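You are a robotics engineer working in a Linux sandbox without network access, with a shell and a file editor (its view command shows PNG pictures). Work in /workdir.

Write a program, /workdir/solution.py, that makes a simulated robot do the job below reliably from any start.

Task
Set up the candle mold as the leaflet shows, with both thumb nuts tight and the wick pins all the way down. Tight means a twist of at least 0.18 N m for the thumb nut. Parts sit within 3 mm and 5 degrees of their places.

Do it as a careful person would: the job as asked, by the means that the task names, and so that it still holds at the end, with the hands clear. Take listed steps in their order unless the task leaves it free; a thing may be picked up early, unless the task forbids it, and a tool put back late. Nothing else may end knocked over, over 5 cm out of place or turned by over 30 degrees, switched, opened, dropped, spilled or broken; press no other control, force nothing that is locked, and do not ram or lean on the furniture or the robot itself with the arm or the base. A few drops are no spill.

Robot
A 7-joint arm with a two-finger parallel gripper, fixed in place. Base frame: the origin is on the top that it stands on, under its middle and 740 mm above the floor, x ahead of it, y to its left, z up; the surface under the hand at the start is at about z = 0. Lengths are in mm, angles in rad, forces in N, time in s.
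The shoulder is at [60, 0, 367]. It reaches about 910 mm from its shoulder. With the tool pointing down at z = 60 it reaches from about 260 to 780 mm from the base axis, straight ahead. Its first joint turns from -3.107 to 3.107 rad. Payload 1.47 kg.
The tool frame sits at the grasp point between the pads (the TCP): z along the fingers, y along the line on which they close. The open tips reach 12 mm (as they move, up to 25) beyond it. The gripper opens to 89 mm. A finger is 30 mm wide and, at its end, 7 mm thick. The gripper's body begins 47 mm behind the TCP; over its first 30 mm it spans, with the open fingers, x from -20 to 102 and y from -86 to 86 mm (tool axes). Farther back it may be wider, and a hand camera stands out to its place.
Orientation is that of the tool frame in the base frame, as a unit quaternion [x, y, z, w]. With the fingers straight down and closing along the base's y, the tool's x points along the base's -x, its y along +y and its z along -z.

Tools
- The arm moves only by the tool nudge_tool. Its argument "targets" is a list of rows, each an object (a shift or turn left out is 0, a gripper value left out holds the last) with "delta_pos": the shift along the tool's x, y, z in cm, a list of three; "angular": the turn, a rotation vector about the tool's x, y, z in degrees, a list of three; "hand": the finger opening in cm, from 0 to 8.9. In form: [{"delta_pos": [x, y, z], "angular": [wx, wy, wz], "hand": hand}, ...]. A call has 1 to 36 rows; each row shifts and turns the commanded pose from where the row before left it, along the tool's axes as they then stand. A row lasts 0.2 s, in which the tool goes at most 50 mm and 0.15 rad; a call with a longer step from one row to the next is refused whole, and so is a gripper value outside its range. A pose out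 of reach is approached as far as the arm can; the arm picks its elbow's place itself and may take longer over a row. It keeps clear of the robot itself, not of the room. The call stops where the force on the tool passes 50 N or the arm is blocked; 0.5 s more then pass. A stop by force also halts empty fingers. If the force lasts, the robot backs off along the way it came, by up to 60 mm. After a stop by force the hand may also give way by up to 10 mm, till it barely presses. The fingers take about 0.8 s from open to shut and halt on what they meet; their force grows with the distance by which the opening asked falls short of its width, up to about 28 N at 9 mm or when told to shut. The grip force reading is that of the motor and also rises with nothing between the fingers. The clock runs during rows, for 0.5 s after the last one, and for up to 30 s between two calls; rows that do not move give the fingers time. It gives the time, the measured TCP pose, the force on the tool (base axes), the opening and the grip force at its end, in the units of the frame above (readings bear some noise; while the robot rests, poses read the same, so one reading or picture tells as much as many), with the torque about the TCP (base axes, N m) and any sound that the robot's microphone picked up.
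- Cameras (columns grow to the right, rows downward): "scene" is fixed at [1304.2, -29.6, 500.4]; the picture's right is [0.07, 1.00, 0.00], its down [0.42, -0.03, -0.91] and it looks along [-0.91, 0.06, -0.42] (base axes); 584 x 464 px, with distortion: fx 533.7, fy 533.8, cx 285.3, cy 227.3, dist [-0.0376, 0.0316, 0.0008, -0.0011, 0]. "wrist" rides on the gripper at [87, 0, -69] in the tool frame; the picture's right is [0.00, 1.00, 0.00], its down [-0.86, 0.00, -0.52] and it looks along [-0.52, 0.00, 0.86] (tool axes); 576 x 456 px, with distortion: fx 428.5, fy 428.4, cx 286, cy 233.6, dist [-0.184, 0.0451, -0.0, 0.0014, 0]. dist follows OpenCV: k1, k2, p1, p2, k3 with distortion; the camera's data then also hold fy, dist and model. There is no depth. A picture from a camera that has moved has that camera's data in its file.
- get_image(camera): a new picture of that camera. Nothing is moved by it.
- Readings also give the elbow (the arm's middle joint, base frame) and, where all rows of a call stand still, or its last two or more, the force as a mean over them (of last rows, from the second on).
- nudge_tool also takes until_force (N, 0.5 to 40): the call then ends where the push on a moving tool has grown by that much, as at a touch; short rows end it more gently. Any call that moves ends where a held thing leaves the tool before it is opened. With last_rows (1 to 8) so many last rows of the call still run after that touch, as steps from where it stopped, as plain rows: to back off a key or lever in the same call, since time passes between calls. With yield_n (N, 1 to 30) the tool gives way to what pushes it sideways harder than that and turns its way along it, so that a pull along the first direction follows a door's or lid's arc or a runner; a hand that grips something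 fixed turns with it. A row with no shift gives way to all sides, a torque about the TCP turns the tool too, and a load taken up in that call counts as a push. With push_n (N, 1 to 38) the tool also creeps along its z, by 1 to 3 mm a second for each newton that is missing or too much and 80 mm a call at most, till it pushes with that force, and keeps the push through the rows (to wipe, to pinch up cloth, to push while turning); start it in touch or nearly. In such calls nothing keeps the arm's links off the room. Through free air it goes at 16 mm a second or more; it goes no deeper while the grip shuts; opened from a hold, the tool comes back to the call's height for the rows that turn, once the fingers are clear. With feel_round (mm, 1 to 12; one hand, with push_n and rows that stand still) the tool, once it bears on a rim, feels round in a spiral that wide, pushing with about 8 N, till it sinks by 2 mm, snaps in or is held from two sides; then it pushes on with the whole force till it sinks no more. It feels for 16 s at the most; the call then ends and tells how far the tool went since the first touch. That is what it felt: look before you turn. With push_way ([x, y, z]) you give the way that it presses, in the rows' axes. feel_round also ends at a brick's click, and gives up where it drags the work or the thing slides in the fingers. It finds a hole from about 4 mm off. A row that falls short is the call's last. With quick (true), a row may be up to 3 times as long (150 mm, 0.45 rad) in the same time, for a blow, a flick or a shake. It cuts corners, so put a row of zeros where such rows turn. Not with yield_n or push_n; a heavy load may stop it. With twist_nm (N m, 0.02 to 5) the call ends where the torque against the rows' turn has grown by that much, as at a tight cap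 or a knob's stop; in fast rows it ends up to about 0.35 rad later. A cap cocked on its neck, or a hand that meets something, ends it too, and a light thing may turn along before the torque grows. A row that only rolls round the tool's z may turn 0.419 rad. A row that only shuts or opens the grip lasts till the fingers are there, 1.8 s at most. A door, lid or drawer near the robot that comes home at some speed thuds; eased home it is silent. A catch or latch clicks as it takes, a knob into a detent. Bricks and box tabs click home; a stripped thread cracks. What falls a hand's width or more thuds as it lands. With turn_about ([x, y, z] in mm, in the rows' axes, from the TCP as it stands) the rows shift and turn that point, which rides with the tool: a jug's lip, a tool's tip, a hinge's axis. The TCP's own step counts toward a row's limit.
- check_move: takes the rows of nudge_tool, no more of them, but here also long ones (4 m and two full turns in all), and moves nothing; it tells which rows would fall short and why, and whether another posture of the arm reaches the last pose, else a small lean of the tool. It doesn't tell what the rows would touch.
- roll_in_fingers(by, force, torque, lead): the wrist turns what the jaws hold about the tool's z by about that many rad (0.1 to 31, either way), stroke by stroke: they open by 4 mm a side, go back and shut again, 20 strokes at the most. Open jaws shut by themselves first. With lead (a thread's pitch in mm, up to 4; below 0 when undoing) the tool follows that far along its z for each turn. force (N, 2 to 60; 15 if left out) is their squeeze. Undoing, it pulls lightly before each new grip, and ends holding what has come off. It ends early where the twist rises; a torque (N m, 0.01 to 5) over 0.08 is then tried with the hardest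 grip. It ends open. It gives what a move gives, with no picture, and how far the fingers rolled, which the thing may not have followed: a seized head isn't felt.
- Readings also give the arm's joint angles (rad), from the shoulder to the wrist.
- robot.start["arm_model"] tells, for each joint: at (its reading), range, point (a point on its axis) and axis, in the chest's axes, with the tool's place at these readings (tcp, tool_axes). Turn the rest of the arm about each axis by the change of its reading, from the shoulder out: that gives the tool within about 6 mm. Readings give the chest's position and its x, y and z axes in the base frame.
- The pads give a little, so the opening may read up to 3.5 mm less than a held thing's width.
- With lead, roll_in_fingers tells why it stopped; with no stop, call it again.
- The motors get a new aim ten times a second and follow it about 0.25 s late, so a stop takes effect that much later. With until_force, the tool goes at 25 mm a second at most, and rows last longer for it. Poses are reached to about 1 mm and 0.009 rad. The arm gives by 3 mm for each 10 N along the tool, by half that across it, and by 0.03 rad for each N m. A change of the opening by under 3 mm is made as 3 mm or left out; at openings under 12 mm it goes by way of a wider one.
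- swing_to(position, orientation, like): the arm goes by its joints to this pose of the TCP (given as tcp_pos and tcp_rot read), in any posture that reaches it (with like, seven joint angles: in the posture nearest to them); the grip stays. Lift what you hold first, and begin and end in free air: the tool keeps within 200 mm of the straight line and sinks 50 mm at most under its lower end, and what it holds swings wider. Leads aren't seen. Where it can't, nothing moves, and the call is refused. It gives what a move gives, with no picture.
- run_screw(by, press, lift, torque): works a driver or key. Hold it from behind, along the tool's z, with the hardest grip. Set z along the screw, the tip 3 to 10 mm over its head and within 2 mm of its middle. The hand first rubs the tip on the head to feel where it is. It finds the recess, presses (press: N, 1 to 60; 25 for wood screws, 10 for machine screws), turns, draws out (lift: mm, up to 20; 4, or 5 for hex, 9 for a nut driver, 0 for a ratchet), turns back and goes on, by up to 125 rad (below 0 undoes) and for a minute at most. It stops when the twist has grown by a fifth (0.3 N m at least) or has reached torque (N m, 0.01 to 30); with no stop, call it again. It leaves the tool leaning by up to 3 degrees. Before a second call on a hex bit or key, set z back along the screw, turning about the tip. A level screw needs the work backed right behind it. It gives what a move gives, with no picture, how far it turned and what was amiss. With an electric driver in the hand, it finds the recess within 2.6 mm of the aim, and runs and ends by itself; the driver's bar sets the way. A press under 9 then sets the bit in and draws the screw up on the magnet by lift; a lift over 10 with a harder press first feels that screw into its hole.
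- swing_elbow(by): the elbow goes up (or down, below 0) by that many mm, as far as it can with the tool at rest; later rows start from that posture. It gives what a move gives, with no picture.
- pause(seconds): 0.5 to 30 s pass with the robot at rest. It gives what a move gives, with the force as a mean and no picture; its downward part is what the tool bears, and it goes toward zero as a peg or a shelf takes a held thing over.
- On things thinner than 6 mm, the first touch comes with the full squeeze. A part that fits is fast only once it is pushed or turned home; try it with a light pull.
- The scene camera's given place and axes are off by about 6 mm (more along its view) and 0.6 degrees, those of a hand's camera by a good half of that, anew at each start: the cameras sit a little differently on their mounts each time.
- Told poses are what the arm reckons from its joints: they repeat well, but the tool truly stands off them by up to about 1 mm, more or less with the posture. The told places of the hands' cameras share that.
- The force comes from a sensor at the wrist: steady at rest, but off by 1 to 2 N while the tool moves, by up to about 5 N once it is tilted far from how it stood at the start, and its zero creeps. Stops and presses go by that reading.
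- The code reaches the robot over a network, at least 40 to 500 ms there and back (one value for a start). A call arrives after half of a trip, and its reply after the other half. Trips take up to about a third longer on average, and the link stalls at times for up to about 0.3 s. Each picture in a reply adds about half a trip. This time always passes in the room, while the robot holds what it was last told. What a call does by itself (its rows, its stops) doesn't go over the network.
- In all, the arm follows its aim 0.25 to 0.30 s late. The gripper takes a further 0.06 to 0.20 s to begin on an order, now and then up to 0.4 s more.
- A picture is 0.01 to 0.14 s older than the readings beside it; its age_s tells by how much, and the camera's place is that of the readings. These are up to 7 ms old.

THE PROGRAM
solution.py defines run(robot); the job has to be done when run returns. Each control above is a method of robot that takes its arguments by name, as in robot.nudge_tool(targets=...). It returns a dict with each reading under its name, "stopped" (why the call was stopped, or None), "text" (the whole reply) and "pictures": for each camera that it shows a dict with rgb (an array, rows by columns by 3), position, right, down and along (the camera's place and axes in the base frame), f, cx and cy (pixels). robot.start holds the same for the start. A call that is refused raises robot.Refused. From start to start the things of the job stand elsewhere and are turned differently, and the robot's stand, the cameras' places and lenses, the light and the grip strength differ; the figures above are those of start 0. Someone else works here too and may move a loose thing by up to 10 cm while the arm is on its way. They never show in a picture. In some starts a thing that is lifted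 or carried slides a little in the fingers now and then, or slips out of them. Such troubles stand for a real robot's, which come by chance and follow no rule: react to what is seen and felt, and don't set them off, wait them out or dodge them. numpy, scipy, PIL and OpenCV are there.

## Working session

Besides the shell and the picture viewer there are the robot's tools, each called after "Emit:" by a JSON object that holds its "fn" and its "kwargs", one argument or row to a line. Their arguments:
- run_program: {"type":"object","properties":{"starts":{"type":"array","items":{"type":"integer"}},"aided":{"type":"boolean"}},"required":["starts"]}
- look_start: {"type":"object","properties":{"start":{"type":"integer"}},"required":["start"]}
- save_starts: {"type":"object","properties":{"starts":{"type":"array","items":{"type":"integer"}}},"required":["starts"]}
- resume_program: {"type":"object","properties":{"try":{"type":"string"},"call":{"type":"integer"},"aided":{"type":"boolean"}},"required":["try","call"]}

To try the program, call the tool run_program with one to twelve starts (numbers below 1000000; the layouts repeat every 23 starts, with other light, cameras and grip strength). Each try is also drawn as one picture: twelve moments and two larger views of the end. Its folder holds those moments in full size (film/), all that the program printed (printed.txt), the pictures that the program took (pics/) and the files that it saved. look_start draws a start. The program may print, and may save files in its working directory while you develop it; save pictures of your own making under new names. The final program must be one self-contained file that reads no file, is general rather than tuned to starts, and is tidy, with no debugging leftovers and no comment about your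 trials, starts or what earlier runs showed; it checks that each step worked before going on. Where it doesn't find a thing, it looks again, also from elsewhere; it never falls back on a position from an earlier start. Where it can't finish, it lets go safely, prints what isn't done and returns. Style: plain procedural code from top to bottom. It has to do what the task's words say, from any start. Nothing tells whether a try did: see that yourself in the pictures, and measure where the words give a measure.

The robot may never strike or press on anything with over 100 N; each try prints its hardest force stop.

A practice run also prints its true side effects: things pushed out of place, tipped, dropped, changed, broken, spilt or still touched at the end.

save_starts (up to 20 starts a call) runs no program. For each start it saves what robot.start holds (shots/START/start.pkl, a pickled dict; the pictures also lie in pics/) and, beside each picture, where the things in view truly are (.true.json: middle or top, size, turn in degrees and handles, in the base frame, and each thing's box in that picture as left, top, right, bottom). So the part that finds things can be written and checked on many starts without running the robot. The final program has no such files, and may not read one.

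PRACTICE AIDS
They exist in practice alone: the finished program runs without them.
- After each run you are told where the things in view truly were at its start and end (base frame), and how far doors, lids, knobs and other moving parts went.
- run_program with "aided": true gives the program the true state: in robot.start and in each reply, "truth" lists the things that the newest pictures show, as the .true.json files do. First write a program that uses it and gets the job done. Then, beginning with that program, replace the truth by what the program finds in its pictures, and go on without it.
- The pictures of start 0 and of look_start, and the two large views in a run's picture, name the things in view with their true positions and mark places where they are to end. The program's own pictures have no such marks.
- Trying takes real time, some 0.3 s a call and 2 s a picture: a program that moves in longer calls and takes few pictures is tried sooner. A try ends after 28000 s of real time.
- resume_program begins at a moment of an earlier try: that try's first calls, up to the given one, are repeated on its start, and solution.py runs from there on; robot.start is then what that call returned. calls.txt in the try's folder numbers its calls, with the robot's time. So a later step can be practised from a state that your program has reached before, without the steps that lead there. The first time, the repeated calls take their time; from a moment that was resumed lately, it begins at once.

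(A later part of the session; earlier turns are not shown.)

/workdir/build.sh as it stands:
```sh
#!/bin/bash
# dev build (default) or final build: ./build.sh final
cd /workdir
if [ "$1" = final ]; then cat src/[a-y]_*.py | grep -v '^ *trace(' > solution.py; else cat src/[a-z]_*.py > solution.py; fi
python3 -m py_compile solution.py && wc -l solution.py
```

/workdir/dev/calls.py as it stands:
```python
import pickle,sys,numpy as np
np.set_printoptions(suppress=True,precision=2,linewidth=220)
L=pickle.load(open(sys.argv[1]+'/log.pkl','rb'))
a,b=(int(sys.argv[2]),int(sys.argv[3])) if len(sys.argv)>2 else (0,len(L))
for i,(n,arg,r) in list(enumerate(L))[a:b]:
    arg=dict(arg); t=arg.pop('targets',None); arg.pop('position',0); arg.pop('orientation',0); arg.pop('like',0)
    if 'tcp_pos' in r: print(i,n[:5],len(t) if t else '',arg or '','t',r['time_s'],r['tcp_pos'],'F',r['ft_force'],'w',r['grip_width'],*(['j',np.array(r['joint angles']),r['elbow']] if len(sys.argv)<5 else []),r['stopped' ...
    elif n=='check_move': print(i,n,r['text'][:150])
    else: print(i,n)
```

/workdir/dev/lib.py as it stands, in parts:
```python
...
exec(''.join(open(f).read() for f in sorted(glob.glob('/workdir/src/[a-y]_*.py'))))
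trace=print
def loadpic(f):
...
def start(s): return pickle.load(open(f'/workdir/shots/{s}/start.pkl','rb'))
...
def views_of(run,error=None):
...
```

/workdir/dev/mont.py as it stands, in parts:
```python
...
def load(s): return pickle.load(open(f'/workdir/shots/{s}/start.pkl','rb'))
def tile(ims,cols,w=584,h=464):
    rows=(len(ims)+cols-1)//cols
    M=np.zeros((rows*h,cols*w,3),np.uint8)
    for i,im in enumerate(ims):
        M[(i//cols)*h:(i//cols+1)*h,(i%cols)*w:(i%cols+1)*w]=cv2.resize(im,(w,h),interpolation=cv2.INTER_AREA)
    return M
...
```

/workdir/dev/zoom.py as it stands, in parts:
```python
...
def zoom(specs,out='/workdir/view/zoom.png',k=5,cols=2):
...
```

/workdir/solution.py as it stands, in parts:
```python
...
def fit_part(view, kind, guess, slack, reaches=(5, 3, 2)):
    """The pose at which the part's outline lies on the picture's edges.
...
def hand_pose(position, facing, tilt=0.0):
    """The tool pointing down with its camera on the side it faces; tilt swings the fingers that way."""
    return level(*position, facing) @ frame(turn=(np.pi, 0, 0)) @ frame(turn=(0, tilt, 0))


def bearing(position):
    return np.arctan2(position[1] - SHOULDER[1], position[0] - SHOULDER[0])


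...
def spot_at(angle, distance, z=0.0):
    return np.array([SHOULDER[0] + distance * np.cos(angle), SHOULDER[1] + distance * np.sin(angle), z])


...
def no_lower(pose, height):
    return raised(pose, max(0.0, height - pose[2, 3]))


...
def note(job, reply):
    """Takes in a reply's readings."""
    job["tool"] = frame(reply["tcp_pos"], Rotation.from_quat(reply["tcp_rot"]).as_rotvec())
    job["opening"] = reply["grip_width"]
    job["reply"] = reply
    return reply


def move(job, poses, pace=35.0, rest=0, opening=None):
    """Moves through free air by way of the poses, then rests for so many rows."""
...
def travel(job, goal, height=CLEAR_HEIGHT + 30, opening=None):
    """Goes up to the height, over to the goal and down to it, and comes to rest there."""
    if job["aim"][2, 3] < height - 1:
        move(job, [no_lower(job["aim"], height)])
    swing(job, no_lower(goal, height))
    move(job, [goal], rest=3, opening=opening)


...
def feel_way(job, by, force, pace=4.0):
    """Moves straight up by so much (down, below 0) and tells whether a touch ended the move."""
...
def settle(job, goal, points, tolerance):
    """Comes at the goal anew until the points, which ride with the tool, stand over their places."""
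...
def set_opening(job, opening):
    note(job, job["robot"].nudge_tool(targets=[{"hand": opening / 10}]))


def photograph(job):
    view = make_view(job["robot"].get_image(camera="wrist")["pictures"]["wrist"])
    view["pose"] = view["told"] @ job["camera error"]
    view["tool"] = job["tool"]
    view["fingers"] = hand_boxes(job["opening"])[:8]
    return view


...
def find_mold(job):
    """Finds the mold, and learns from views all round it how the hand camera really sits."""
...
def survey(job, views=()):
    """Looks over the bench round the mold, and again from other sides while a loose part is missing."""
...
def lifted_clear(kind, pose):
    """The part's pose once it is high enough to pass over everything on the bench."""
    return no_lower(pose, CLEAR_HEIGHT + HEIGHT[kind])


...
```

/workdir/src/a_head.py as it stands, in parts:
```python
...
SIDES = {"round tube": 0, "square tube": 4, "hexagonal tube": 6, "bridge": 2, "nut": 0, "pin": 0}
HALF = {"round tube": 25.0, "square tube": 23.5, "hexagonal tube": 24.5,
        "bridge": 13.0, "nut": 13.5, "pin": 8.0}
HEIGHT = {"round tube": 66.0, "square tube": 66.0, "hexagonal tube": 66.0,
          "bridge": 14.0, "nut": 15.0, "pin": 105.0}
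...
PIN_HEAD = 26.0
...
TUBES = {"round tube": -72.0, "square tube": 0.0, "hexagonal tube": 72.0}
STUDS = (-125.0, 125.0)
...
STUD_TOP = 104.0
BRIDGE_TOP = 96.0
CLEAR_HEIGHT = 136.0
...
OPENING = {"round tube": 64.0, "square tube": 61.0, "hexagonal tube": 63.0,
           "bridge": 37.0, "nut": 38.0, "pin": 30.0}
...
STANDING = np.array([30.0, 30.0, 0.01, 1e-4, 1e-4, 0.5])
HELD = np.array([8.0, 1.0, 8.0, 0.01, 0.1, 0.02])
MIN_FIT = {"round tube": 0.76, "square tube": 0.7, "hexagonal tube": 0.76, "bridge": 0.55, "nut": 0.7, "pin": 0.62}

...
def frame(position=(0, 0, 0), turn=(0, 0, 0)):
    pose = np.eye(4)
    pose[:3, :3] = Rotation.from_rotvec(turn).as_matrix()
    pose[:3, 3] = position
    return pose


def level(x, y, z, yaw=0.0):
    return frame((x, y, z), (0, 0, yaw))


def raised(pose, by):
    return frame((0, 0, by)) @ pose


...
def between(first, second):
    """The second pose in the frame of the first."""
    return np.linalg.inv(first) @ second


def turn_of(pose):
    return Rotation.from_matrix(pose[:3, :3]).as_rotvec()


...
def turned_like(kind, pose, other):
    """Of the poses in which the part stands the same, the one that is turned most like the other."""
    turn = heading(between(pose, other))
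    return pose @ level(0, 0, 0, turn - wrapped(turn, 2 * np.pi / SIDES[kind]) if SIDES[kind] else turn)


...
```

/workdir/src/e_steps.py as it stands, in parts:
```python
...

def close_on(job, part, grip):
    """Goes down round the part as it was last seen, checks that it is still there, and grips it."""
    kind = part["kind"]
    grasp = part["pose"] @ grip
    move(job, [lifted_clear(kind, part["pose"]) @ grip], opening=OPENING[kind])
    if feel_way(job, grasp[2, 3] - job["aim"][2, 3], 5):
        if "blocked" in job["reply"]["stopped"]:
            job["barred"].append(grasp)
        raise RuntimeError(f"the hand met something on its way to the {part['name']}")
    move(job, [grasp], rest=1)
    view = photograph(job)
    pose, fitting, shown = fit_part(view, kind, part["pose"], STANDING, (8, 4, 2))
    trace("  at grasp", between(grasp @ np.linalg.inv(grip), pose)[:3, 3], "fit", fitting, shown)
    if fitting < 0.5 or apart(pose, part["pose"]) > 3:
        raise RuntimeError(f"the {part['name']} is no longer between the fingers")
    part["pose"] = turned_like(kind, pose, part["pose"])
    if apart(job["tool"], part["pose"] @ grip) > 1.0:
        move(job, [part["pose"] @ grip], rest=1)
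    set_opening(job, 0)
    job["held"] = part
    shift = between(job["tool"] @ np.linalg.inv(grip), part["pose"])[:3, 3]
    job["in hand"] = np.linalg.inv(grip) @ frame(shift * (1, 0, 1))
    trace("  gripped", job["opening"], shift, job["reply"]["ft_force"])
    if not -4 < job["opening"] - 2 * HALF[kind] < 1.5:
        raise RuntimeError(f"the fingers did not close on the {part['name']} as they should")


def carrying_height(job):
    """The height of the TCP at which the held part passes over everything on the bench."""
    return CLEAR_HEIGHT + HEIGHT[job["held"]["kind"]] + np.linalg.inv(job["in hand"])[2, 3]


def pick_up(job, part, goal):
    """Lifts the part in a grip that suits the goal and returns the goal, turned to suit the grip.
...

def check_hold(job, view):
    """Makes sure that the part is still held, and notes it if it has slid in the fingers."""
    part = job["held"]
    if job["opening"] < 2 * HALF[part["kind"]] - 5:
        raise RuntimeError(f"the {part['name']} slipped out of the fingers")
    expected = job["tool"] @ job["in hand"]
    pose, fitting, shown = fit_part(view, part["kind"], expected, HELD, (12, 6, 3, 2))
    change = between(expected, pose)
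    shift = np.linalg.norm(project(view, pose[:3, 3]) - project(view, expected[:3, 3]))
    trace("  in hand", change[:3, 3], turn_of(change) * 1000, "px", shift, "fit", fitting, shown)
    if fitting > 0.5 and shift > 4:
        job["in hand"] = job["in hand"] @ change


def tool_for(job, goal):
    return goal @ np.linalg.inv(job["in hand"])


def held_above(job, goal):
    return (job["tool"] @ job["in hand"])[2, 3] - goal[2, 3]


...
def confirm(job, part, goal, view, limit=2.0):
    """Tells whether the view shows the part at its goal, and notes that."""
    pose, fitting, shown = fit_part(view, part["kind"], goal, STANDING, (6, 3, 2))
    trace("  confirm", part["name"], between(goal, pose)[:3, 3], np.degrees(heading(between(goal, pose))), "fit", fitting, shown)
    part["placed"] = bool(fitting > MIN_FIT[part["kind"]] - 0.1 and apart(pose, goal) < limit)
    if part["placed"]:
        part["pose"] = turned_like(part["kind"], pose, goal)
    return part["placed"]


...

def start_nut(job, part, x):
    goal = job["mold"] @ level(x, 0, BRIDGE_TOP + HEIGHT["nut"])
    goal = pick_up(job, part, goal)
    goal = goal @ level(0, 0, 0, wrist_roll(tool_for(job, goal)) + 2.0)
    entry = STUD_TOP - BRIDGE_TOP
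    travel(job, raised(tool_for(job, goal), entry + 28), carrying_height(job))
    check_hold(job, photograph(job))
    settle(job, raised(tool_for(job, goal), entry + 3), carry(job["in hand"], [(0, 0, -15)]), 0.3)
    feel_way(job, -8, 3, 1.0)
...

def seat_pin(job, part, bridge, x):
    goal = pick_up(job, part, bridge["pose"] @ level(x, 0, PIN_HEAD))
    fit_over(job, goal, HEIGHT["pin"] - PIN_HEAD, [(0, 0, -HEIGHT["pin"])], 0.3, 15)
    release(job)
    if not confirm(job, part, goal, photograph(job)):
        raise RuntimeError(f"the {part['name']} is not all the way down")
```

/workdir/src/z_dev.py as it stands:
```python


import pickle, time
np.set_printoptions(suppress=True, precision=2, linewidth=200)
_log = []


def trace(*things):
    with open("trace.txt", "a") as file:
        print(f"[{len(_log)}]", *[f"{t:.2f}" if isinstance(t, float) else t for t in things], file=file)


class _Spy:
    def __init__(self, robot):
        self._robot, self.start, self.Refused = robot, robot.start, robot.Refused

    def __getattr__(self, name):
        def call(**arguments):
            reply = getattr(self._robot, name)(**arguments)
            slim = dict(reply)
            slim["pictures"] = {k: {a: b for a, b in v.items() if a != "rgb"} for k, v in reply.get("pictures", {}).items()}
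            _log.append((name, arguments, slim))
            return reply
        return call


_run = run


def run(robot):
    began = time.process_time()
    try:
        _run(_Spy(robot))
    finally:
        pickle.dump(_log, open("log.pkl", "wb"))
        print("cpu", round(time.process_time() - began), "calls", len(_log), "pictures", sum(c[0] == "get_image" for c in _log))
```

```bash
cd /workdir; python3 - <<'E'
import re
p='src/a_head.py'; s=open(p).read()
s=s.replace("""HELD = np.array([8.0, 1.0, 8.0, 0.01, 0.1, 0.02])
""","""CLOSE_BY = np.array([30.0, 30.0, 1.5, 1e-4, 1e-4, 0.5])
GRIPPED = np.array([3.0, 3.0, 1.5, 1e-4, 1e-4, 0.02])
SLID = np.array([8.0, 1.0, 8.0, 0.002, 0.1, 0.002])
""")
open(p,'w').write(s)

p='src/e_steps.py'; s=open(p).read()
a=s.index('def close_on'); b=s.index('def carrying_height')
s=s[:a]+'''def close_on(job, part, grip):
    """Goes down round the part as it was last seen, grips it, and looks how it sits in the fingers."""
    kind = part["kind"]
    grasp = part["pose"] @ grip
    move(job, [lifted_clear(kind, part["pose"]) @ grip], opening=OPENING[kind])
    if feel_way(job, grasp[2, 3] - job["aim"][2, 3], 5):
        if "blocked" in job["reply"]["stopped"]:
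            job["barred"].append(grasp)
        raise RuntimeError(f"the hand met something on its way to the {part['name']}")
    move(job, [grasp], rest=1)
    set_opening(job, 0)
    if not -4 < job["opening"] - 2 * HALF[kind] < 1.5:
        raise RuntimeError(f"the fingers did not close on the {part['name']}")
    pose, fitting, shown = fit_part(photograph(job), kind, part["pose"], GRIPPED, (12, 6, 3, 2))
    trace("  gripped", job["opening"], "moved", between(part["pose"], pose)[:3, 3], "off", between(job["tool"] @ np.linalg.inv(grip), pose)[:3, 3], "fit", fitting, shown, job["reply"]["ft_force"])
    if fitting < 0.4:
        raise RuntimeError(f"the {part['name']} does not sit well in the fingers")
    job["held"], job["in hand"] = part, between(job["tool"], pose)


'''+s[b:]
a=s.index('def check_hold'); b=s.index('def tool_for')
s=s[:a]+'''def check_hold(job, view):
    """Makes sure that the part is still held, and notes it if it has slid in the fingers."""
    part = job["held"]
    if job["opening"] < 2 * HALF[part["kind"]] - 5:
        raise RuntimeError(f"the {part['name']} slipped out of the fingers")
    expected = job["tool"] @ job["in hand"]
    still, still_fitting, _ = fit_part(view, part["kind"], expected, GRIPPED / 10, (3, 2))
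    slid, slid_fitting, _ = fit_part(view, part["kind"], expected, SLID, (24, 12, 6, 3, 2))
    trace("  in hand", between(expected, still)[:3, 3], still_fitting, "slid", between(expected, slid)[:3, 3], turn_of(between(expected, slid)) * 1000, slid_fitting)
    if slid_fitting > still_fitting + 0.2:
        job["in hand"] = between(job["tool"], slid)


'''+s[b:]
s=s.replace('''fit_part(view, part["kind"], goal, STANDING, (6, 3, 2))''','''fit_part(view, part["kind"], goal, CLOSE_BY, (6, 3, 2))''')
a=s.index('def start_nut'); b=s.index('def seat_pin')
s=s[:a]+'''def roll_room(job, way):
    """How far the wrist can still turn clockwise (way 1) or anticlockwise (way -1), seen from above."""
    return job["reply"]["joints allow a turn about the tool's z of"][way < 0] - 0.12 * way


def roll_about(job, centre, by, **limits):
    """Turns the tool about the upright line through the centre, which is given in the tool frame."""
    count = int(abs(by) / 0.4) + 1
    rows = [{"angular": [0, 0, np.degrees(by / count)]}] * count
    reply = note(job, job["robot"].nudge_tool(targets=rows + [{}], turn_about=[*centre[:2], 0], **limits))
    job["aim"] = job["tool"] if reply["stopped"] else job["aim"] @ frame(centre, (0, 0, by)) @ frame(-centre)
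    trace("   roll", by, job["tool"][:3, 3], reply["ft_force"], reply["ft_torque"], reply["stopped"])
    return bool(reply["stopped"])


def nut_height(job, goal):
    view = photograph(job)
    pose, fitting, shown = fit_part(view, "nut", raised(goal, 4), np.array([1, 1, 8, 1e-4, 1e-4, 1e-4]), (16, 8, 4, 2))
    trace("  nut at", between(goal, pose)[:3, 3], fitting, shown)
    return pose[2, 3] - goal[2, 3]


def start_nut(job, part, x):
    goal = pick_up(job, part, job["mold"] @ level(x, 0, BRIDGE_TOP + HEIGHT["nut"]))
    entry = STUD_TOP - BRIDGE_TOP
    travel(job, raised(tool_for(job, goal), entry + 26), carrying_height(job))
    check_hold(job, photograph(job))
    checkpoint(job, "hover")
    thread_nut(job, part, goal)


def thread_nut(job, part, goal):
    entry = STUD_TOP - BRIDGE_TOP
    centre = job["in hand"][:3, 3]
    roll_about(job, centre, roll_room(job, -1))
    goal = turned_like("nut", goal, job["tool"] @ job["in hand"])
    move(job, [raised(tool_for(job, goal), entry + 3)], 8)
    settle(job, raised(tool_for(job, goal), entry + 3), [centre], 0.3)
    feel_way(job, -8, 3, 0.6)
    trace("  nut touch", held_above(job, goal), job["reply"]["ft_force"])
    nut_height(job, goal)
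    roll_about(job, centre, roll_room(job, 1))
    held = feel_way(job, 3, 5, 0.5)
    trace("  nut pulled", held, held_above(job, goal), job["reply"]["ft_force"])
    if not held:
        raise RuntimeError("the nut did not take")
    move(job, [raised(job["aim"], -2.5)], 1, rest=2)
    trace("  nut eased", held_above(job, goal), job["reply"]["ft_force"])
    job["held"] = None
    for k in range(4):
        set_opening(job, 36)
        nut_height(job, goal)
        roll_about(job, centre, roll_room(job, -1))
        move(job, [raised(job["aim"], -1.1)], rest=1)
        set_opening(job, 0)
        roll_about(job, centre, roll_room(job, 1), twist_nm=0.15)
    set_opening(job, 36)
    nut_height(job, goal)
    part["pose"], part["placed"] = goal, True
    move(job, [no_lower(job["aim"], CLEAR_HEIGHT + 30)], rest=4)


def tighten_nut(job, part):
    goal = part["pose"]
    grasp = hand_pose(goal[:3, 3] + (0, 0, 14), bearing(goal[:3, 3]))
    travel(job, raised(grasp, 40))
    feel_way(job, -40, 5)
    for k in range(3):
        reply = note(job, job["robot"].roll_in_fingers(by=25, lead=1.0, torque=0.28, force=15))
        job["aim"] = job["tool"]
        trace("  tightened", reply["fingers rolled"], reply["strokes"], reply["stopped"], job["tool"][:3, 3], reply["ft_force"])
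        move(job, [job["aim"]], rest=3)
        nut_height(job, goal)
        if reply["stopped"]:
            break
    move(job, [no_lower(job["aim"], CLEAR_HEIGHT + 30)], rest=4)


'''+s[b:]
s=s.replace('''def seat_pin(job, part, bridge, x):
    goal = pick_up(job, part, bridge["pose"] @ level(x, 0, PIN_HEAD))''','''def seat_pin(job, part, x):
    goal = pick_up(job, part, job["parts"][3]["pose"] @ level(x, 0, PIN_HEAD))''')
open(p,'w').write(s)

open('src/y_run.py','w').write('''

def steps_of(job):
    tubes, bridge, nuts, pins = job["parts"][:3], job["parts"][3], job["parts"][4:6], job["parts"][6:]
    steps = [(make_room, bridge)]
    steps += [(seat_tube, tube) for tube in tubes]
    steps += [(seat_bridge, bridge)]
    steps += [(start_nut, nut, x) for nut, x in zip(nuts, STUDS)]
    steps += [(tighten_nut, nut) for nut in (nuts[1], nuts[0], nuts[1])]
    steps += [(seat_pin, pin, x) for pin, x in zip(pins, TUBES.values())]
    return steps


def do_steps(job, first=0):
    for index, (step, *arguments) in list(enumerate(steps_of(job)))[first:]:
        checkpoint(job, index)
        step(job, *arguments)


def run(robot):
    names = [*TUBES, "bridge", "first nut", "second nut", "first pin", "second pin", "third pin"]
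    parts = [{"name": name, "kind": name if name in SIDES else name.split()[1], "pose": None, "placed": False}
             for name in names]
    job = {"robot": robot, "camera error": np.eye(4), "parts": parts, "held": None, "leaflet": None,
           "block": [], "barred": []}
    note(job, robot.start)
    job["aim"] = job["tool"]
    angle = bearing(job["tool"][:3, 3])
    travel(job, hand_pose(spot_at(angle, 420, 380), angle), 380)
    survey(job, find_mold(job))
    do_steps(job)
''')

open('src/z_dev.py','w').write('''

import pickle, time, base64
np.set_printoptions(suppress=True, precision=2, linewidth=200)
_log = []
_base = 0
_RESUME = None


def trace(*things):
    with open("trace.txt", "a") as file:
        print(f"[{_base + len(_log)}]", *[f"{t:.2f}" if isinstance(t, float) else t for t in things], file=file)


def checkpoint(job, name):
    state = {k: v for k, v in job.items() if k != "robot"}
    state["reply"] = {k: v for k, v in job["reply"].items() if k not in ("pictures", "truth")}
    call = _base + len(_log)
    pickle.dump((call, name, state), open(f"job_{call}.pkl", "wb"))
    pickle.dump((job["mold"], job["camera error"]), open("cal.pkl", "wb"))
    trace("==", name, "t", job["reply"]["time_s"])


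class _Spy:
    def __init__(self, robot):
        self._robot, self.start, self.Refused = robot, robot.start, robot.Refused

    def __getattr__(self, name):
        def call(**arguments):
            try:
                reply = getattr(self._robot, name)(**arguments)
            except self.Refused as refusal:
                _log.append(("refused " + name, arguments, {"text": str(refusal)}))
                raise
            slim = dict(reply)
            slim["pictures"] = {k: {a: b for a, b in v.items() if a != "rgb"} for k, v in reply.get("pictures", {}).items()}
            _log.append((name, arguments, slim))
            return reply
        return call


_run = run


def run(robot):
    global _base
    began = time.process_time()
    try:
        if _RESUME:
            _base, name, job = pickle.loads(base64.b64decode(_RESUME))
            job["robot"] = _Spy(robot)
            pickle.dump((job["mold"], job["camera error"]), open("cal.pkl", "wb"))
            pickle.dump(job["reply"], open("first.pkl", "wb"))
            globals().get("_experiment", do_steps)(job, name)
        else:
            _run(_Spy(robot))
    finally:
        pickle.dump(_log, open("log.pkl", "wb"))
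        print("cpu", round(time.process_time() - began), "calls", len(_log), "pictures", sum(c[0] == "get_image" for c in _log))
''')
open('build.sh','w').write('''#!/bin/bash
# ./build.sh [final | JOB.pkl [EXPERIMENT.py]]
cd /workdir
if [ "$1" = final ]; then cat src/[a-y]_*.py | grep -v '^ *trace(' | grep -v '^ *checkpoint(' > solution.py
else
  cat src/[a-z]_*.py > solution.py
  [ -n "$1" ] && echo "_RESUME = '$(base64 -w0 $1)'" >> solution.py
  [ -n "$2" ] && cat $2 >> solution.py
fi
python3 -m py_compile solution.py && wc -l solution.py
''')
E
sed -i 's/^trace=print/trace=print; checkpoint=lambda *a:None/' dev/lib.py
./build.sh
```

```text
1218 solution.py
```

Emit:
{"fn": "run_program", "kwargs": {
  "starts": [0,1],
  "aided": true
}}

```text
start 0: the program crashed; ended at 563 s after 307 calls; force stops 0; side effects: none; picture: runs/014_start0/film.png
truly, at the start (base frame, mm): round mold tube middle [322.0, -67.0, 33.0], turned -163.0 degrees; square mold tube middle [425.0, 230.0, 33.0], turned 89.0 degrees; hexagonal mold tube middle [233.0, 160.0, 33.0], turned 136.0 degrees; wick bridge middle [531.0, -125.0, 7.0], turned 142.0 degrees; wick pin middle [697.0, 134.0, 59.0], turned 0.0 degrees; wick pin middle [749.0, 133.0, 59.0], turned 0.0 degrees; wick pin middle [802.0, 134.0, 59.0], turned 0.0 degrees; thumb nut middle [764.0, -38.0, 8.0], turned 48.0 degrees; thumb nut middle [623.0, 46.0, 8.0], turned -53.0 degrees
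truly, at the end (base frame, mm): round mold tube middle [377.0, 93.0, 49.0], turned -133.0 degrees; square mold tube middle [450.0, 93.0, 49.0], turned 90.0 degrees; hexagonal mold tube middle [522.0, 93.0, 49.0], turned 120.0 degrees; wick bridge middle [450.0, 93.0, 89.0], turned -180.0 degrees; wick pin middle [697.0, 134.0, 59.0], turned 0.0 degrees; wick pin middle [749.0, 133.0, 59.0], turned 0.0 degrees; wick pin middle [802.0, 134.0, 59.0], turned 0.0 degrees; thumb nut middle [764.0, -38.0, 8.0], turned 48.0 degrees; thumb nut middle [651.0, -27.0, 8.0], turned -23.0 degrees
cpu 24 calls 307 pictures 55
Traceback (most recent call last):
  File "solution.py", line 1215, in run
    _run(_Spy(robot))
    ~~~~^^^^^^^^^^^^^
  File "solution.py", line 1159, in run
    do_steps(job)
    ~~~~~~~~^^^^^
  File "solution.py", line 1145, in do_steps
    step(job, *arguments)
    ~~~~^^^^^^^^^^^^^^^^^
  File "solution.py", line 1068, in start_nut
    goal = pick_up(job, part, job["mold"] @ level(x, 0, BRIDGE_TOP + HEIGHT["nut"]))
  File "solution.py", line 936, in pick_up
    raise RuntimeError(f"the {part['name']} could not be picked up")
RuntimeError: the first nut could not be picked up

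start 1: the program crashed; ended at 304 s after 145 calls; force stops 0; side effects: cm nut is still touched; picture: runs/014_start1/film.png
truly, at the start (base frame, mm): round mold tube middle [745.0, 211.0, 33.0], turned -76.0 degrees; square mold tube middle [608.0, 38.0, 33.0], turned -64.0 degrees; hexagonal mold tube middle [568.0, 384.0, 33.0], turned 41.0 degrees; wick bridge middle [402.0, 268.0, 7.0], turned 78.0 degrees; wick pin middle [380.0, -93.0, 59.0], turned -135.0 degrees; wick pin middle [343.0, -129.0, 59.0], turned -135.0 degrees; wick pin middle [305.0, -167.0, 59.0], turned -135.0 degrees; thumb nut middle [166.0, -166.0, 8.0], turned -159.0 degrees; thumb nut middle [333.0, 58.0, 8.0], turned 101.0 degrees
truly, at the end (base frame, mm): round mold tube middle [576.0, 162.0, 49.0], turned -79.0 degrees; square mold tube middle [525.0, 111.0, 49.0], turned -45.0 degrees; hexagonal mold tube middle [475.0, 60.0, 49.0], turned 45.0 degrees; wick bridge middle [525.0, 111.0, 89.0], turned 45.0 degrees; wick pin middle [380.0, -93.0, 59.0], turned -135.0 degrees; wick pin middle [343.0, -129.0, 59.0], turned -135.0 degrees; wick pin middle [305.0, -167.0, 59.0], turned -135.0 degrees; thumb nut middle [166.0, -166.0, 8.0], turned -159.0 degrees; thumb nut middle [612.0, 201.0, 115.0], turned -67.0 degrees; leaflet middle [743.0, -95.0, 133.0], turned -139.0 degrees; milk pan middle [1071.0, 272.0, 49.0], turned 25.0 degrees
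cpu 21 calls 145 pictures 30
Traceback (most recent call last):
  File "solution.py", line 1215, in run
    _run(_Spy(robot))
    ~~~~^^^^^^^^^^^^^
  File "solution.py", line 1159, in run
    do_steps(job)
    ~~~~~~~~^^^^^
  File "solution.py", line 1145, in do_steps
    step(job, *arguments)
    ~~~~^^^^^^^^^^^^^^^^^
  File "solution.py", line 1073, in start_nut
    thread_nut(job, part, goal)
    ~~~~~~~~~~^^^^^^^^^^^^^^^^^
  File "solution.py", line 1090, in thread_nut
    raise RuntimeError("the nut did not take")
RuntimeError: the nut did not take
```

```bash
cd /workdir; cut -c1-170 runs/014_start0/trace.txt | grep -v -e found -e check -e plan | tail -42;  echo; cut -c1-200 runs/014_start1/trace.txt | grep -v -e found -e check -e plan | tail -42
```

```text
[117]   confirm bridge [0.02 0.44 1.23] 0.08 fit 0.93 0.78
[117] == 5 t 207.20
[121]   seen [-0.91 -0.11  0.  ] 0.00
[126]   gripped 24.80 moved [ 0.1  -1.38  0.54] off [-0.24 -1.34  0.65] fit 0.68 0.84 [-0.2, -0.2, 0.3]
[131]   in hand [-0.28  0.46 -0.07] 0.83 slid [8.51 0.4  4.16] [  0.13 268.52  -0.01] 0.59
[133]   put down True 0.63
[140]   seen [ 0.33  0.26 -0.  ] -0.00
[145]   gripped 24.80 moved [-0.3  -1.09  0.52] off [-0.11 -0.86  0.24] fit 0.85 0.82 [0.2, 0.0, -0.1]
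[150]   in hand [-0.07  0.01  0.06] 0.73 slid [ 9.32 -0.14  5.  ] [  0.17 263.17  -0.  ] 0.58
[152]   put down True 0.42
[159]   seen [-0.03  0.15 -0.  ] -0.00
[164]   gripped 24.80 moved [-0.16 -1.47  0.62] off [-0.22 -1.15  0.54] fit 0.79 0.86 [0.1, 0.1, 0.4]
[169]   in hand [-0.    0.09 -0.1 ] 0.72 slid [ 8.61 -0.07  4.  ] [  0.1  272.99   0.01] 0.58
[171]   put down True 0.92
[178]   seen [-0.07  0.31 -0.  ] 0.00
[183]   gripped 24.80 moved [-0.34 -1.31  0.42] off [-0.53 -1.01  0.04] fit 0.82 0.84 [0.0, -0.3, 0.1]
[188]   in hand [0.05 0.22 0.06] 0.79 slid [8.96 0.09 4.45] [  0.23 278.5   -0.01] 0.60
[190]   put down True 0.32
[197]   seen [ 0.75  0.19 -0.  ] -0.00
[202]   gripped 24.80 moved [-0.24 -1.12  0.46] off [-0.42 -0.73  0.58] fit 0.88 0.80 [-0.3, -0.5, 0.1]
[207]   in hand [ 0.28 -0.16 -0.13] 0.74 slid [ 0.11 -0.17 -0.29] [ 0.2  -0.19 -0.  ] 0.74
[209]   put down True 0.46
[216]   seen [ 1.25 -0.37 -0.  ] -0.00
[221]   gripped 24.80 moved [-0.59 -1.08  0.3 ] off [-0.77 -1.06  0.12] fit 0.79 0.86 [-0.4, -0.4, 0.0]
[226]   in hand [-0.18  0.05  0.02] 0.74 slid [ 9.   -0.12  4.63] [  0.1  268.38  -0.  ] 0.59
[228]   put down True 0.10
[235]   seen [ 0.71 -0.12 -0.  ] 0.00
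[240]   gripped 24.80 moved [ 0.01 -1.06  0.27] off [-0.21 -0.78  0.48] fit 0.85 0.80 [-0.3, -0.2, -0.2]
[245]   in hand [-0.1  -0.23  0.  ] 0.71 slid [ 8.97 -0.44  4.54] [  0.01 269.18   0.01] 0.57
[247]   put down True 0.27
[254]   seen [ 0.69 -0.35 -0.  ] -0.00
[259]   gripped 24.80 moved [-0.54 -0.89  0.16] off [-0.5  -0.75  0.38] fit 0.84 0.80 [-0.1, -0.1, -0.2]
[264]   in hand [ 0.13 -0.29 -0.06] 0.69 slid [ 0.37 -0.31  0.17] [-0.09 -4.96 -0.01] 0.67
[266]   put down True 0.06
[273]   seen [0.14 0.17 0.  ] -0.00
[278]   gripped 24.80 moved [-0.2  -1.08  0.39] off [-0.02 -0.93  0.21] fit 0.84 0.82 [-0.3, -0.2, 0.4]
[283]   in hand [0.05 0.11 0.02] 0.72 slid [ 9.5  -0.04  5.07] [  0.13 258.08  -0.  ] 0.59
[285]   put down True 0.19
[292]   seen [ 0.57 -0.08 -0.  ] -0.00
[297]   gripped 24.80 moved [ 0.19 -1.25  0.37] off [ 0.01 -0.94  0.09] fit 0.84 0.82 [0.1, -0.1, 0.5]
[302]   in hand [-0.08  0.02 -0.01] 0.72 slid [ 8.46 -0.15  4.07] [  0.09 278.48   0.  ] 0.58
[304]   put down True 0.47

[14] mold [523.31 111.69] -134.90 [ 1.52 -0.22  4.38] [-0.17 -0.35 -4.3 ] 0.98
[28] == 0 t 50.40
[28] == 1 t 50.40
[32]   seen [ 0.29 -0.61 -0.  ] -0.00
[37]   gripped 49.60 moved [0.42 0.47 0.02] off [ 1.64  0.54 -1.87] fit 0.71 0.69 [-0.6, -0.1, 0.1]
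[42]   in hand [-0.48  0.01  0.23] 0.44 slid [ 1.58 -0.06  0.58] [ 1.24 74.17 -0.06] 0.37
[46]   entry 0 0 -5.28 [0.0, 0.2, -0.6]
[47]   seat 0.32 [-0.6, -0.1, 0.4]
[51]   confirm round tube [-0.14 -0.01  1.  ] 0.07 fit 0.95 1.00
[51] == 2 t 111.80
[55]   seen [-0.43 -0.84  0.  ] -0.01
[60]   gripped 47.20 moved [0.55 0.59 0.34] off [1.17 0.57 0.09] fit 0.83 0.55 [-0.4, 0.3, 0.5]
[65]   in hand [-0.31 -0.33  0.09] 0.61 slid [-0.1  -0.34  0.04] [  1.31 -11.94  -0.48] 0.61
[68]   entry 0 0 -4.86 [-0.3, 0.0, -0.7]
[69]   seat 0.24 [-0.5, -0.1, 0.6]
[73]   confirm square tube [0.55 0.01 0.83] -0.01 fit 0.99 1.00
[73] == 3 t 156.30
[77]   seen [ 0.48 -0.52  0.  ] -0.03
[82]   gripped 48.80 moved [-0.14  0.52 -0.06] off [ 0.21  0.4  -0.29] fit 0.81 0.55 [-0.1, -0.2, 0.1]
[87]   in hand [ 0.22 -0.12 -0.36] 0.75 slid [ 0.08 -0.12 -0.39] [ 1.23  4.83 -0.65] 0.76
[90]   entry 0 0 -5.16 [-0.4, 0.7, -0.6]
[91]   seat 0.34 [-0.7, 0.3, 0.2]
[95]   confirm hexagonal tube [-0.04 -0.27  0.75] -0.09 fit 1.00 1.00
[95] == 4 t 200.00
[99]   seen [ 0.36 -0.09  0.  ] 0.12
[104]   gripped 25.90 moved [0.89 0.32 0.91] off [1.01 0.18 1.07] fit 0.76 0.38 [-0.4, 0.3, -0.1]
[109]   in hand [-0.31  0.05 -0.24] 0.79 slid [0.25 0.08 9.31] [ 0.27 61.62  6.61] 0.43
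[112]   entry 0 0 -5.09 [-0.4, 0.1, -0.8]
[113]   seat 0.71 [-2.7, -0.3, 8.8]
[117]   confirm bridge [0.53 0.09 0.99] -0.18 fit 0.88 0.77
[117] == 5 t 244.80
[121]   seen [ 0.44 -0.29  0.  ] -0.00
[126]   seen [ 0.19 -0.    0.  ] -0.00
[131]   gripped 24.80 moved [0.49 0.12 0.77] off [-0.41  0.38  0.58] fit 0.88 0.80 [-0.9, 0.6, -0.2]
[136]   in hand [ 0.13 -0.13  0.17] 0.94 slid [-0.22 -0.13 -0.17] [-0.95 15.19 -0.  ] 0.97
[136] == hover t 280.10
[137]    roll -3.54 [610.4 200.2 156.6] [-0.5, 0.2, -0.6] [-0.02, -0.08, -0.01] None
[142]   nut touch 7.07 [0.7, -1.7, -0.5]
[143]   nut at [ 0.8 -0.6  8.8] 0.83 0.86
[144]    roll 6.16 [610.6 200.5 131.1] [-0.7, 0.4, -0.2] [-0.05, -0.12, -0.01] None
[145]   nut pulled False 10.77 [-0.3, 0.4, -0.4]
```

```bash
cd /workdir; cat > dev/t7.py <<'E'
from lib import *
V=views_of(sys.argv[1]); out=[]
for c in map(int,sys.argv[2].split(',')):
    v=min(V,key=lambda v:abs(v['call']-c)); print(v['call'])
    x0,y0,w,h,k=map(int,sys.argv[3].split(',')) if len(sys.argv)>3 else (0,0,576,456,1)
    im=np.clip(v['image'],0,255).astype(np.uint8)[y0:y0+h,x0:x0+w,::-1]
    out.append(cv2.resize(im,None,fx=k,fy=k,interpolation=cv2.INTER_CUBIC))
cv2.imwrite('view/zoom.png',tile(out,min(len(out),int(sys.argv[4]) if len(sys.argv)>4 else 3)))
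E
cat dev/mont.py | head -20; python3 dev/t7.py runs/014_start1 135,142,41 176,190,220,240,3
```

```text
import pickle,numpy as np,cv2,sys
def load(s): return pickle.load(open(f'/workdir/shots/{s}/start.pkl','rb'))
def tile(ims,cols,w=584,h=464):
    rows=(len(ims)+cols-1)//cols
    M=np.zeros((rows*h,cols*w,3),np.uint8)
    for i,im in enumerate(ims):
        M[(i//cols)*h:(i//cols+1)*h,(i%cols)*w:(i%cols+1)*w]=cv2.resize(im,(w,h),interpolation=cv2.INTER_AREA)
    return M
if __name__=='__main__':
  for cam in ['scene','wrist']:
    for k,rg in enumerate([range(0,12),range(12,24)]):
        ims=[]
        for s in rg:
            im=load(s)['pictures'][cam]['rgb'][:,:,::-1].copy()
            cv2.putText(im,str(s),(5,25),0,0.9,(0,255,0),2)
            ims.append(im)
        cv2.imwrite(f'view/m_{cam}{k}.png',tile(ims,4,500,397))
135
142
41
```

View /workdir/view/zoom.png

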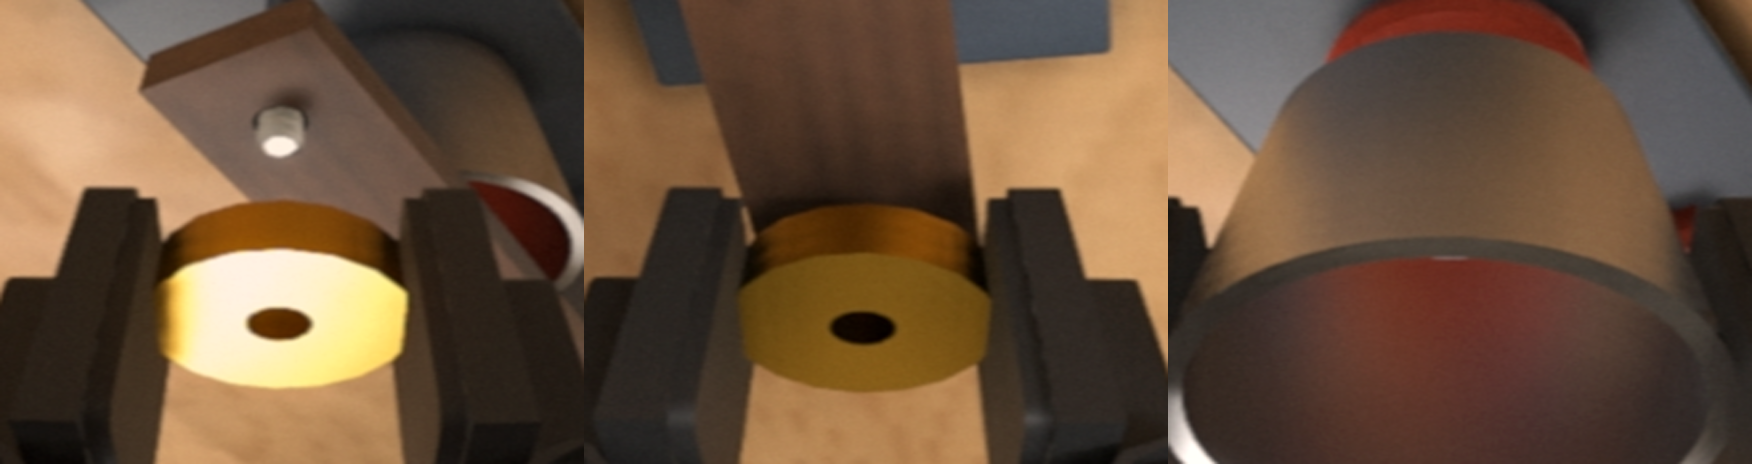

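Emit:
{"fn": "resume_program", "kwargs": {
  "try": "014_start1",
  "call": 136,
  "aided": true
}}

```text
start 1: the program ran to its end; ended at 367 s after 44 calls; force stops 0; side effects: cm nut is still touched; picture: runs/015_start1/film.png
truly, at the start (base frame, mm): round mold tube middle [745.0, 211.0, 33.0], turned -76.0 degrees; square mold tube middle [608.0, 38.0, 33.0], turned -64.0 degrees; hexagonal mold tube middle [568.0, 384.0, 33.0], turned 41.0 degrees; wick bridge middle [402.0, 268.0, 7.0], turned 78.0 degrees; wick pin middle [380.0, -93.0, 59.0], turned -135.0 degrees; wick pin middle [343.0, -129.0, 59.0], turned -135.0 degrees; wick pin middle [305.0, -167.0, 59.0], turned -135.0 degrees; thumb nut middle [166.0, -166.0, 8.0], turned -159.0 degrees; thumb nut middle [333.0, 58.0, 8.0], turned 101.0 degrees
truly, at the end (base frame, mm): round mold tube middle [576.0, 162.0, 49.0], turned -79.0 degrees; square mold tube middle [525.0, 111.0, 49.0], turned -45.0 degrees; hexagonal mold tube middle [475.0, 60.0, 49.0], turned 45.0 degrees; wick bridge middle [525.0, 111.0, 89.0], turned 45.0 degrees; wick pin middle [380.0, -93.0, 59.0], turned -135.0 degrees; wick pin middle [343.0, -129.0, 59.0], turned -135.0 degrees; wick pin middle [305.0, -167.0, 59.0], turned -135.0 degrees; thumb nut middle [166.0, -166.0, 8.0], turned -159.0 degrees; thumb nut middle [614.0, 199.0, 108.0], turned -104.0 degrees; leaflet middle [743.0, -95.0, 133.0], turned -139.0 degrees
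cpu 0 calls 44 pictures 0
```

```bash
cd /workdir; cut -c1-220 runs/015_start1/trace.txt; head -40 /tmp/load.txt | awk 'NR%4==0'; python3 -c "
import pickle
s=pickle.load(open('shots/1/start.pkl','rb')); print([j['range'] for j in s['arm_model']['joints']] if 'joints' in s['arm_model'] else s['arm_model'])"
```

```text
[136] {'at': [1.54811, -0.72902, -0.94894, 2.19039, -0.57823, 1.45718, -2.32164], 'range': [[-3.05433, 3.05433], [-2.02458, 2.05949], [-3.05433, 3.05433], [-0.05236, 3.15905], [-3.05433, 3.05433], [-1.65806, 3.10669], [-
[137]    roll -3.54 [611.1 200.9 156.7] [-0.6, 0.3, -0.3] [-0.03, -0.11, 0.0] None
[137] [-0.286, 0.77, 0.784, 1.696, -0.654, 0.955, -3.053] 6.16 -0.05
[139] 0 0 [-0.28 -0.48 10.07] [-0.78  1.15  5.87] [2.71 1.18 5.3 ] None
[142] 1 0 [ 1.42 -1.87  7.67] [ 0.69 -1.28  7.77] [ 2.14 -1.16  5.4 ] None
[145] 2 0 [ 3.29 -0.29  7.77] [ 2.28 -0.1   7.47] [ 2.01 -0.68  4.2 ] None
[148] 3 0 [3.45 0.22 7.97] [ 2.61 -0.12  7.87] [ 1.53 -0.31  4.8 ] None
[151] -1 0 [0.07 0.72 7.07] [-0.31  0.75  5.67] [1.58 1.05 4.6 ] None
[154] -2 0 [-0.2   0.73  6.27] [-0.57  0.74  5.57] [4.68 1.92 4.7 ] None
[157] -3 0 [-0.51  0.93  6.56] [-0.46  1.04  5.56] [8.55 2.32 4.4 ] None
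[160] 0 1 [-0.54  0.81  7.07] [-0.5   0.87  5.77] [8.95 2.51 4.8 ] None
[163] 0 2 [-0.39  0.76  6.57] [-0.64  1.09  5.47] [7.22 0.95 4.1 ] None
[166] 0 -1 [-0.58  0.87  7.07] [-0.52  0.95  5.77] [7.59 3.2  3.8 ] None
[169] 0 -2 [-1.4  -5.22  8.57] [-2.13 -5.14  7.27] [ 2.18 -0.95  4.7 ] None
[172] 0 0 [0.03 0.77 7.37] [0.09 1.21 5.47] [2.81 1.48 4.8 ] None
[176]    roll 1.70 [612.1 200.5 127.7] [-1.1, -3.6, 4.8] [-0.08, -0.04, 0.0] None
[176] 4.97 358.40 -1.51
[177]    roll 1.70 [613.1 200.  127.4] [0.1, -2.1, 5.7] [-0.06, -0.19, 0.02] None
[177] 4.67 360.70 0.00
[178]    roll 1.70 [612.7 198.9 127. ] [1.9, -2.7, 4.9] [-0.14, -0.2, 0.03] None
[178] 4.27 362.90 1.51
[179]    roll 1.70 [611.7 199.4 126.8] [0.4, -2.3, 3.8] [-0.08, -0.25, 0.01] None
[179] 4.07 365.10 3.04
[180]   nut pulled True 4.07 [2.5, -1.0, -0.7]
[180] == pulled t 367.10
09:42:44 0.07 0.4 python3.13 0.2 kdamond.0
09:43:24 0.04 1.1 python3.13 0.4 python3.13
09:44:04 0.02 0.5 python3.13 0.4 python3.13
09:44:44 0.01 0.4 python3.13 0.3 python3.13
09:45:24 0.00 0.4 python3.13 0.2 python3.13
09:46:04 0.12 0.4 python3.13 0.2 kdamond.0
09:46:44 0.06 0.4 python3.13 0.2 kdamond.0
09:47:24 0.18 0.4 python3.13 0.2 kdamond.0
09:48:04 0.17 0.4 python3.13 0.2 kdamond.0
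09:48:44 0.09 0.4 python3.13 0.2 kdamond.0
{'at': [1.54811, -0.72902, -0.94894, 2.19039, -0.57823, 1.45718, -2.32164], 'range': [[-3.05433, 3.05433], [-2.02458, 2.05949], [-3.05433, 3.05433], [-0.05236, 3.15905], [-3.05433, 3.05433], [-1.65806, 3.10669], [-3.05433, 3.05433]], 'point': [[60.0, 0.0, 0.0], [60.0, 0.0, 0.0], [55.6, -195.1, 218.6], [98.7, -173.3, 238.9], [367.2, 51.8, 263.3], [367.2, 51.8, 263.3], [418.9, 107.0, 166.0]], 'axis': [[0.0, 0.0, 1.0], [-0.9997, 0.0227, 0.0], [-0.0151, -0.6659, 0.7459], [-0.5686, 0.6193, 0.5414], [0.6784, 0.7253, -0.1172], [-0.7304, 0.683, -0.0015], [-0.0014, -0.0038, -1.0]], 'slides': [False, False, False, False, False, False, False], 'tcp': [418.7, 106.4, 16.3], 'tool_axes': [[-1.0, 0.001, 0.0014], [0.001, 1.0, -0.0038], [-0.0014, -0.0038, -1.0]]}
```

```bash
cd /workdir; python3 - <<'E'
import pickle
L=pickle.load(open('runs/015_start1/log.pkl','rb'))
for i in (2,39,43): print(L[i][0],{k:v for k,v in L[i][1].items() if k!='targets'}); print([l for l in L[i][2]['text'].split('\n') if not l.startswith(('chest','elbow','joint','tcp_rot','grip'))])
E
python3 dev/calls.py runs/015_start1 0 9 s | cut -c1-200; python3 dev/calls.py runs/015_start1 34 44 | cut -c1-250; grep -n "fingers rolled" -A3 runs/008_start0/printed.txt | head -20
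```

```text
nudge_tool {'push_n': 5}
['time_s: 289.5', 'tcp_pos: [612.3, 199.9, 128.6]', 'ft_force: [-1.4, -2.6, 5.3]', 'mean force: [-0.59, -1.78, 3.38]', 'ft_torque: [-0.09, -0.17, 0.01]']
nudge_tool {'turn_about': [np.float64(-0.40852117595318305), np.float64(-0.37560865536765675), 0], 'push_n': 5}
['time_s: 358.4', 'tcp_pos: [612.1, 200.5, 127.7]', 'ft_force: [-1.1, -3.6, 4.8]', 'ft_torque: [-0.08, -0.04, 0.0]']
nudge_tool {'until_force': 5}
['time_s: 367.1', 'tcp_pos: [611.6, 199.4, 126.8]', 'ft_force: [2.5, -1.0, -0.7]', 'ft_torque: [-0.02, -0.14, -0.02]', "stopped in row 5: the force on the tool changed by as much as was asked; the commanded pose now lies on the row's line, as far along as the tool got"]
0 nudge 10 {'turn_about': [np.float64(-0.40852117595318305), np.float64(-0.37560865536765675), 0]} t 284.7 [611.1, 200.9, 156.7] F [-0.6, 0.3, -0.3] w 24.8 
1 nudge 6  t 286.9 [610.9, 200.8, 132.8] F [-0.6, 0.4, -0.6] w 24.8 
2 nudge 8 {'push_n': 5} t 289.5 [612.3, 199.9, 128.6] F [-1.4, -2.6, 5.3] w 24.8 
3 nudge 1  t 290.7 [612.2, 199.9, 128.6] F [2.6, -0.6, -2.0] w 24.8 
4 nudge 4  t 292.4 [608.8, 200.8, 130.4] F [-0.8, 0.7, 0.8] w 24.8 
5 nudge 8 {'push_n': 5} t 295.0 [609.7, 200.8, 130.5] F [-2.4, -0.4, 5.4] w 24.8 
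6 nudge 1  t 296.1 [608.3, 200.4, 131.3] F [-0.5, 0.5, -0.4] w 24.8 
7 nudge 4  t 297.9 [608.3, 198.4, 130.5] F [-0.8, 0.2, 0.5] w 24.8 
8 nudge 8 {'push_n': 5} t 300.5 [609.2, 198.9, 130.2] F [-2.0, -0.7, 4.2] w 24.8 
34 nudge 4  t 348.1 [611.5, 199.7, 130.1] F [1.5, -0.8, -0.8] w 24.8 j [-0.27  0.82  0.75  1.69 -0.68  0.92 -3.04] [300.9, -29.2, 539.0] 
35 nudge 8 {'push_n': 5} t 350.7 [611.7, 199.3, 128.2] F [-1.3, -2.9, 4.8] w 24.8 j [-0.27  0.82  0.75  1.69 -0.68  0.91 -3.04] [302.0, -29.1, 539.1] 
36 nudge 1  t 351.9 [611.7, 199.3, 128.2] F [2.8, -0.8, -2.3] w 24.8 j [-0.27  0.82  0.75  1.69 -0.68  0.91 -3.04] [301.1, -29.1, 538.9] 
37 nudge 4  t 353.6 [611.4, 199.7, 130.0] F [3.1, -1.5, -1.5] w 24.8 j [-0.27  0.81  0.75  1.7  -0.68  0.91 -3.04] [301.0, -28.1, 540.0] 
38 nudge 8 {'push_n': 5} t 356.2 [611.6, 199.9, 128.2] F [0.6, -3.3, 4.7] w 24.8 j [-0.26  0.82  0.74  1.69 -0.68  0.91 -3.04] [301.0, -28.0, 539.1] 
39 nudge 6 {'turn_about': [np.float64(-0.40852117595318305), np.float64(-0.37560865536765675), 0], 'push_n': 5} t 358.4 [612.1, 200.5, 127.7] F [-1.1, -3.6, 4.8] w 24.8 j [-0.03  0.71  0.44  1.71 -0.39  0.81 -1.51] [287.1, 15.9, 559.1] 
40 nudge 6 {'turn_about': [np.float64(-0.40852117595318305), np.float64(-0.37560865536765675), 0], 'push_n': 5} t 360.7 [613.1, 200.0, 127.4] F [0.1, -2.1, 5.7] w 24.8 j [ 0.25  0.66  0.11  1.72 -0.09  0.77  0.  ] [272.2, 60.0, 566.9] 
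41 nudge 6 {'turn_about': [np.float64(-0.40852117595318305), np.float64(-0.37560865536765675), 0], 'push_n': 5} t 362.9 [612.7, 198.9, 127.0] F [1.9, -2.7, 4.9] w 24.8 j [ 0.54  0.67 -0.23  1.73  0.2   0.77  1.51] [255.0, 104.0, 566.1] 
42 nudge 6 {'turn_about': [np.float64(-0.40852117595318305), np.float64(-0.37560865536765675), 0], 'push_n': 5} t 365.1 [611.7, 199.4, 126.8] F [0.4, -2.3, 3.8] w 24.8 j [ 0.81  0.74 -0.55  1.71  0.49  0.84  3.04] [239.0, 149.0, 552.8] 
43 nudge 8 {'until_force': 5} t 367.1 [611.6, 199.4, 126.8] F [2.5, -1.0, -0.7] w 24.8 j [ 0.82  0.74 -0.55  1.71  0.49  0.84  3.04] [238.0, 148.9, 553.0] stopped in row 5: the force on the tool changed by as much as was asked; the commanded pose now
```

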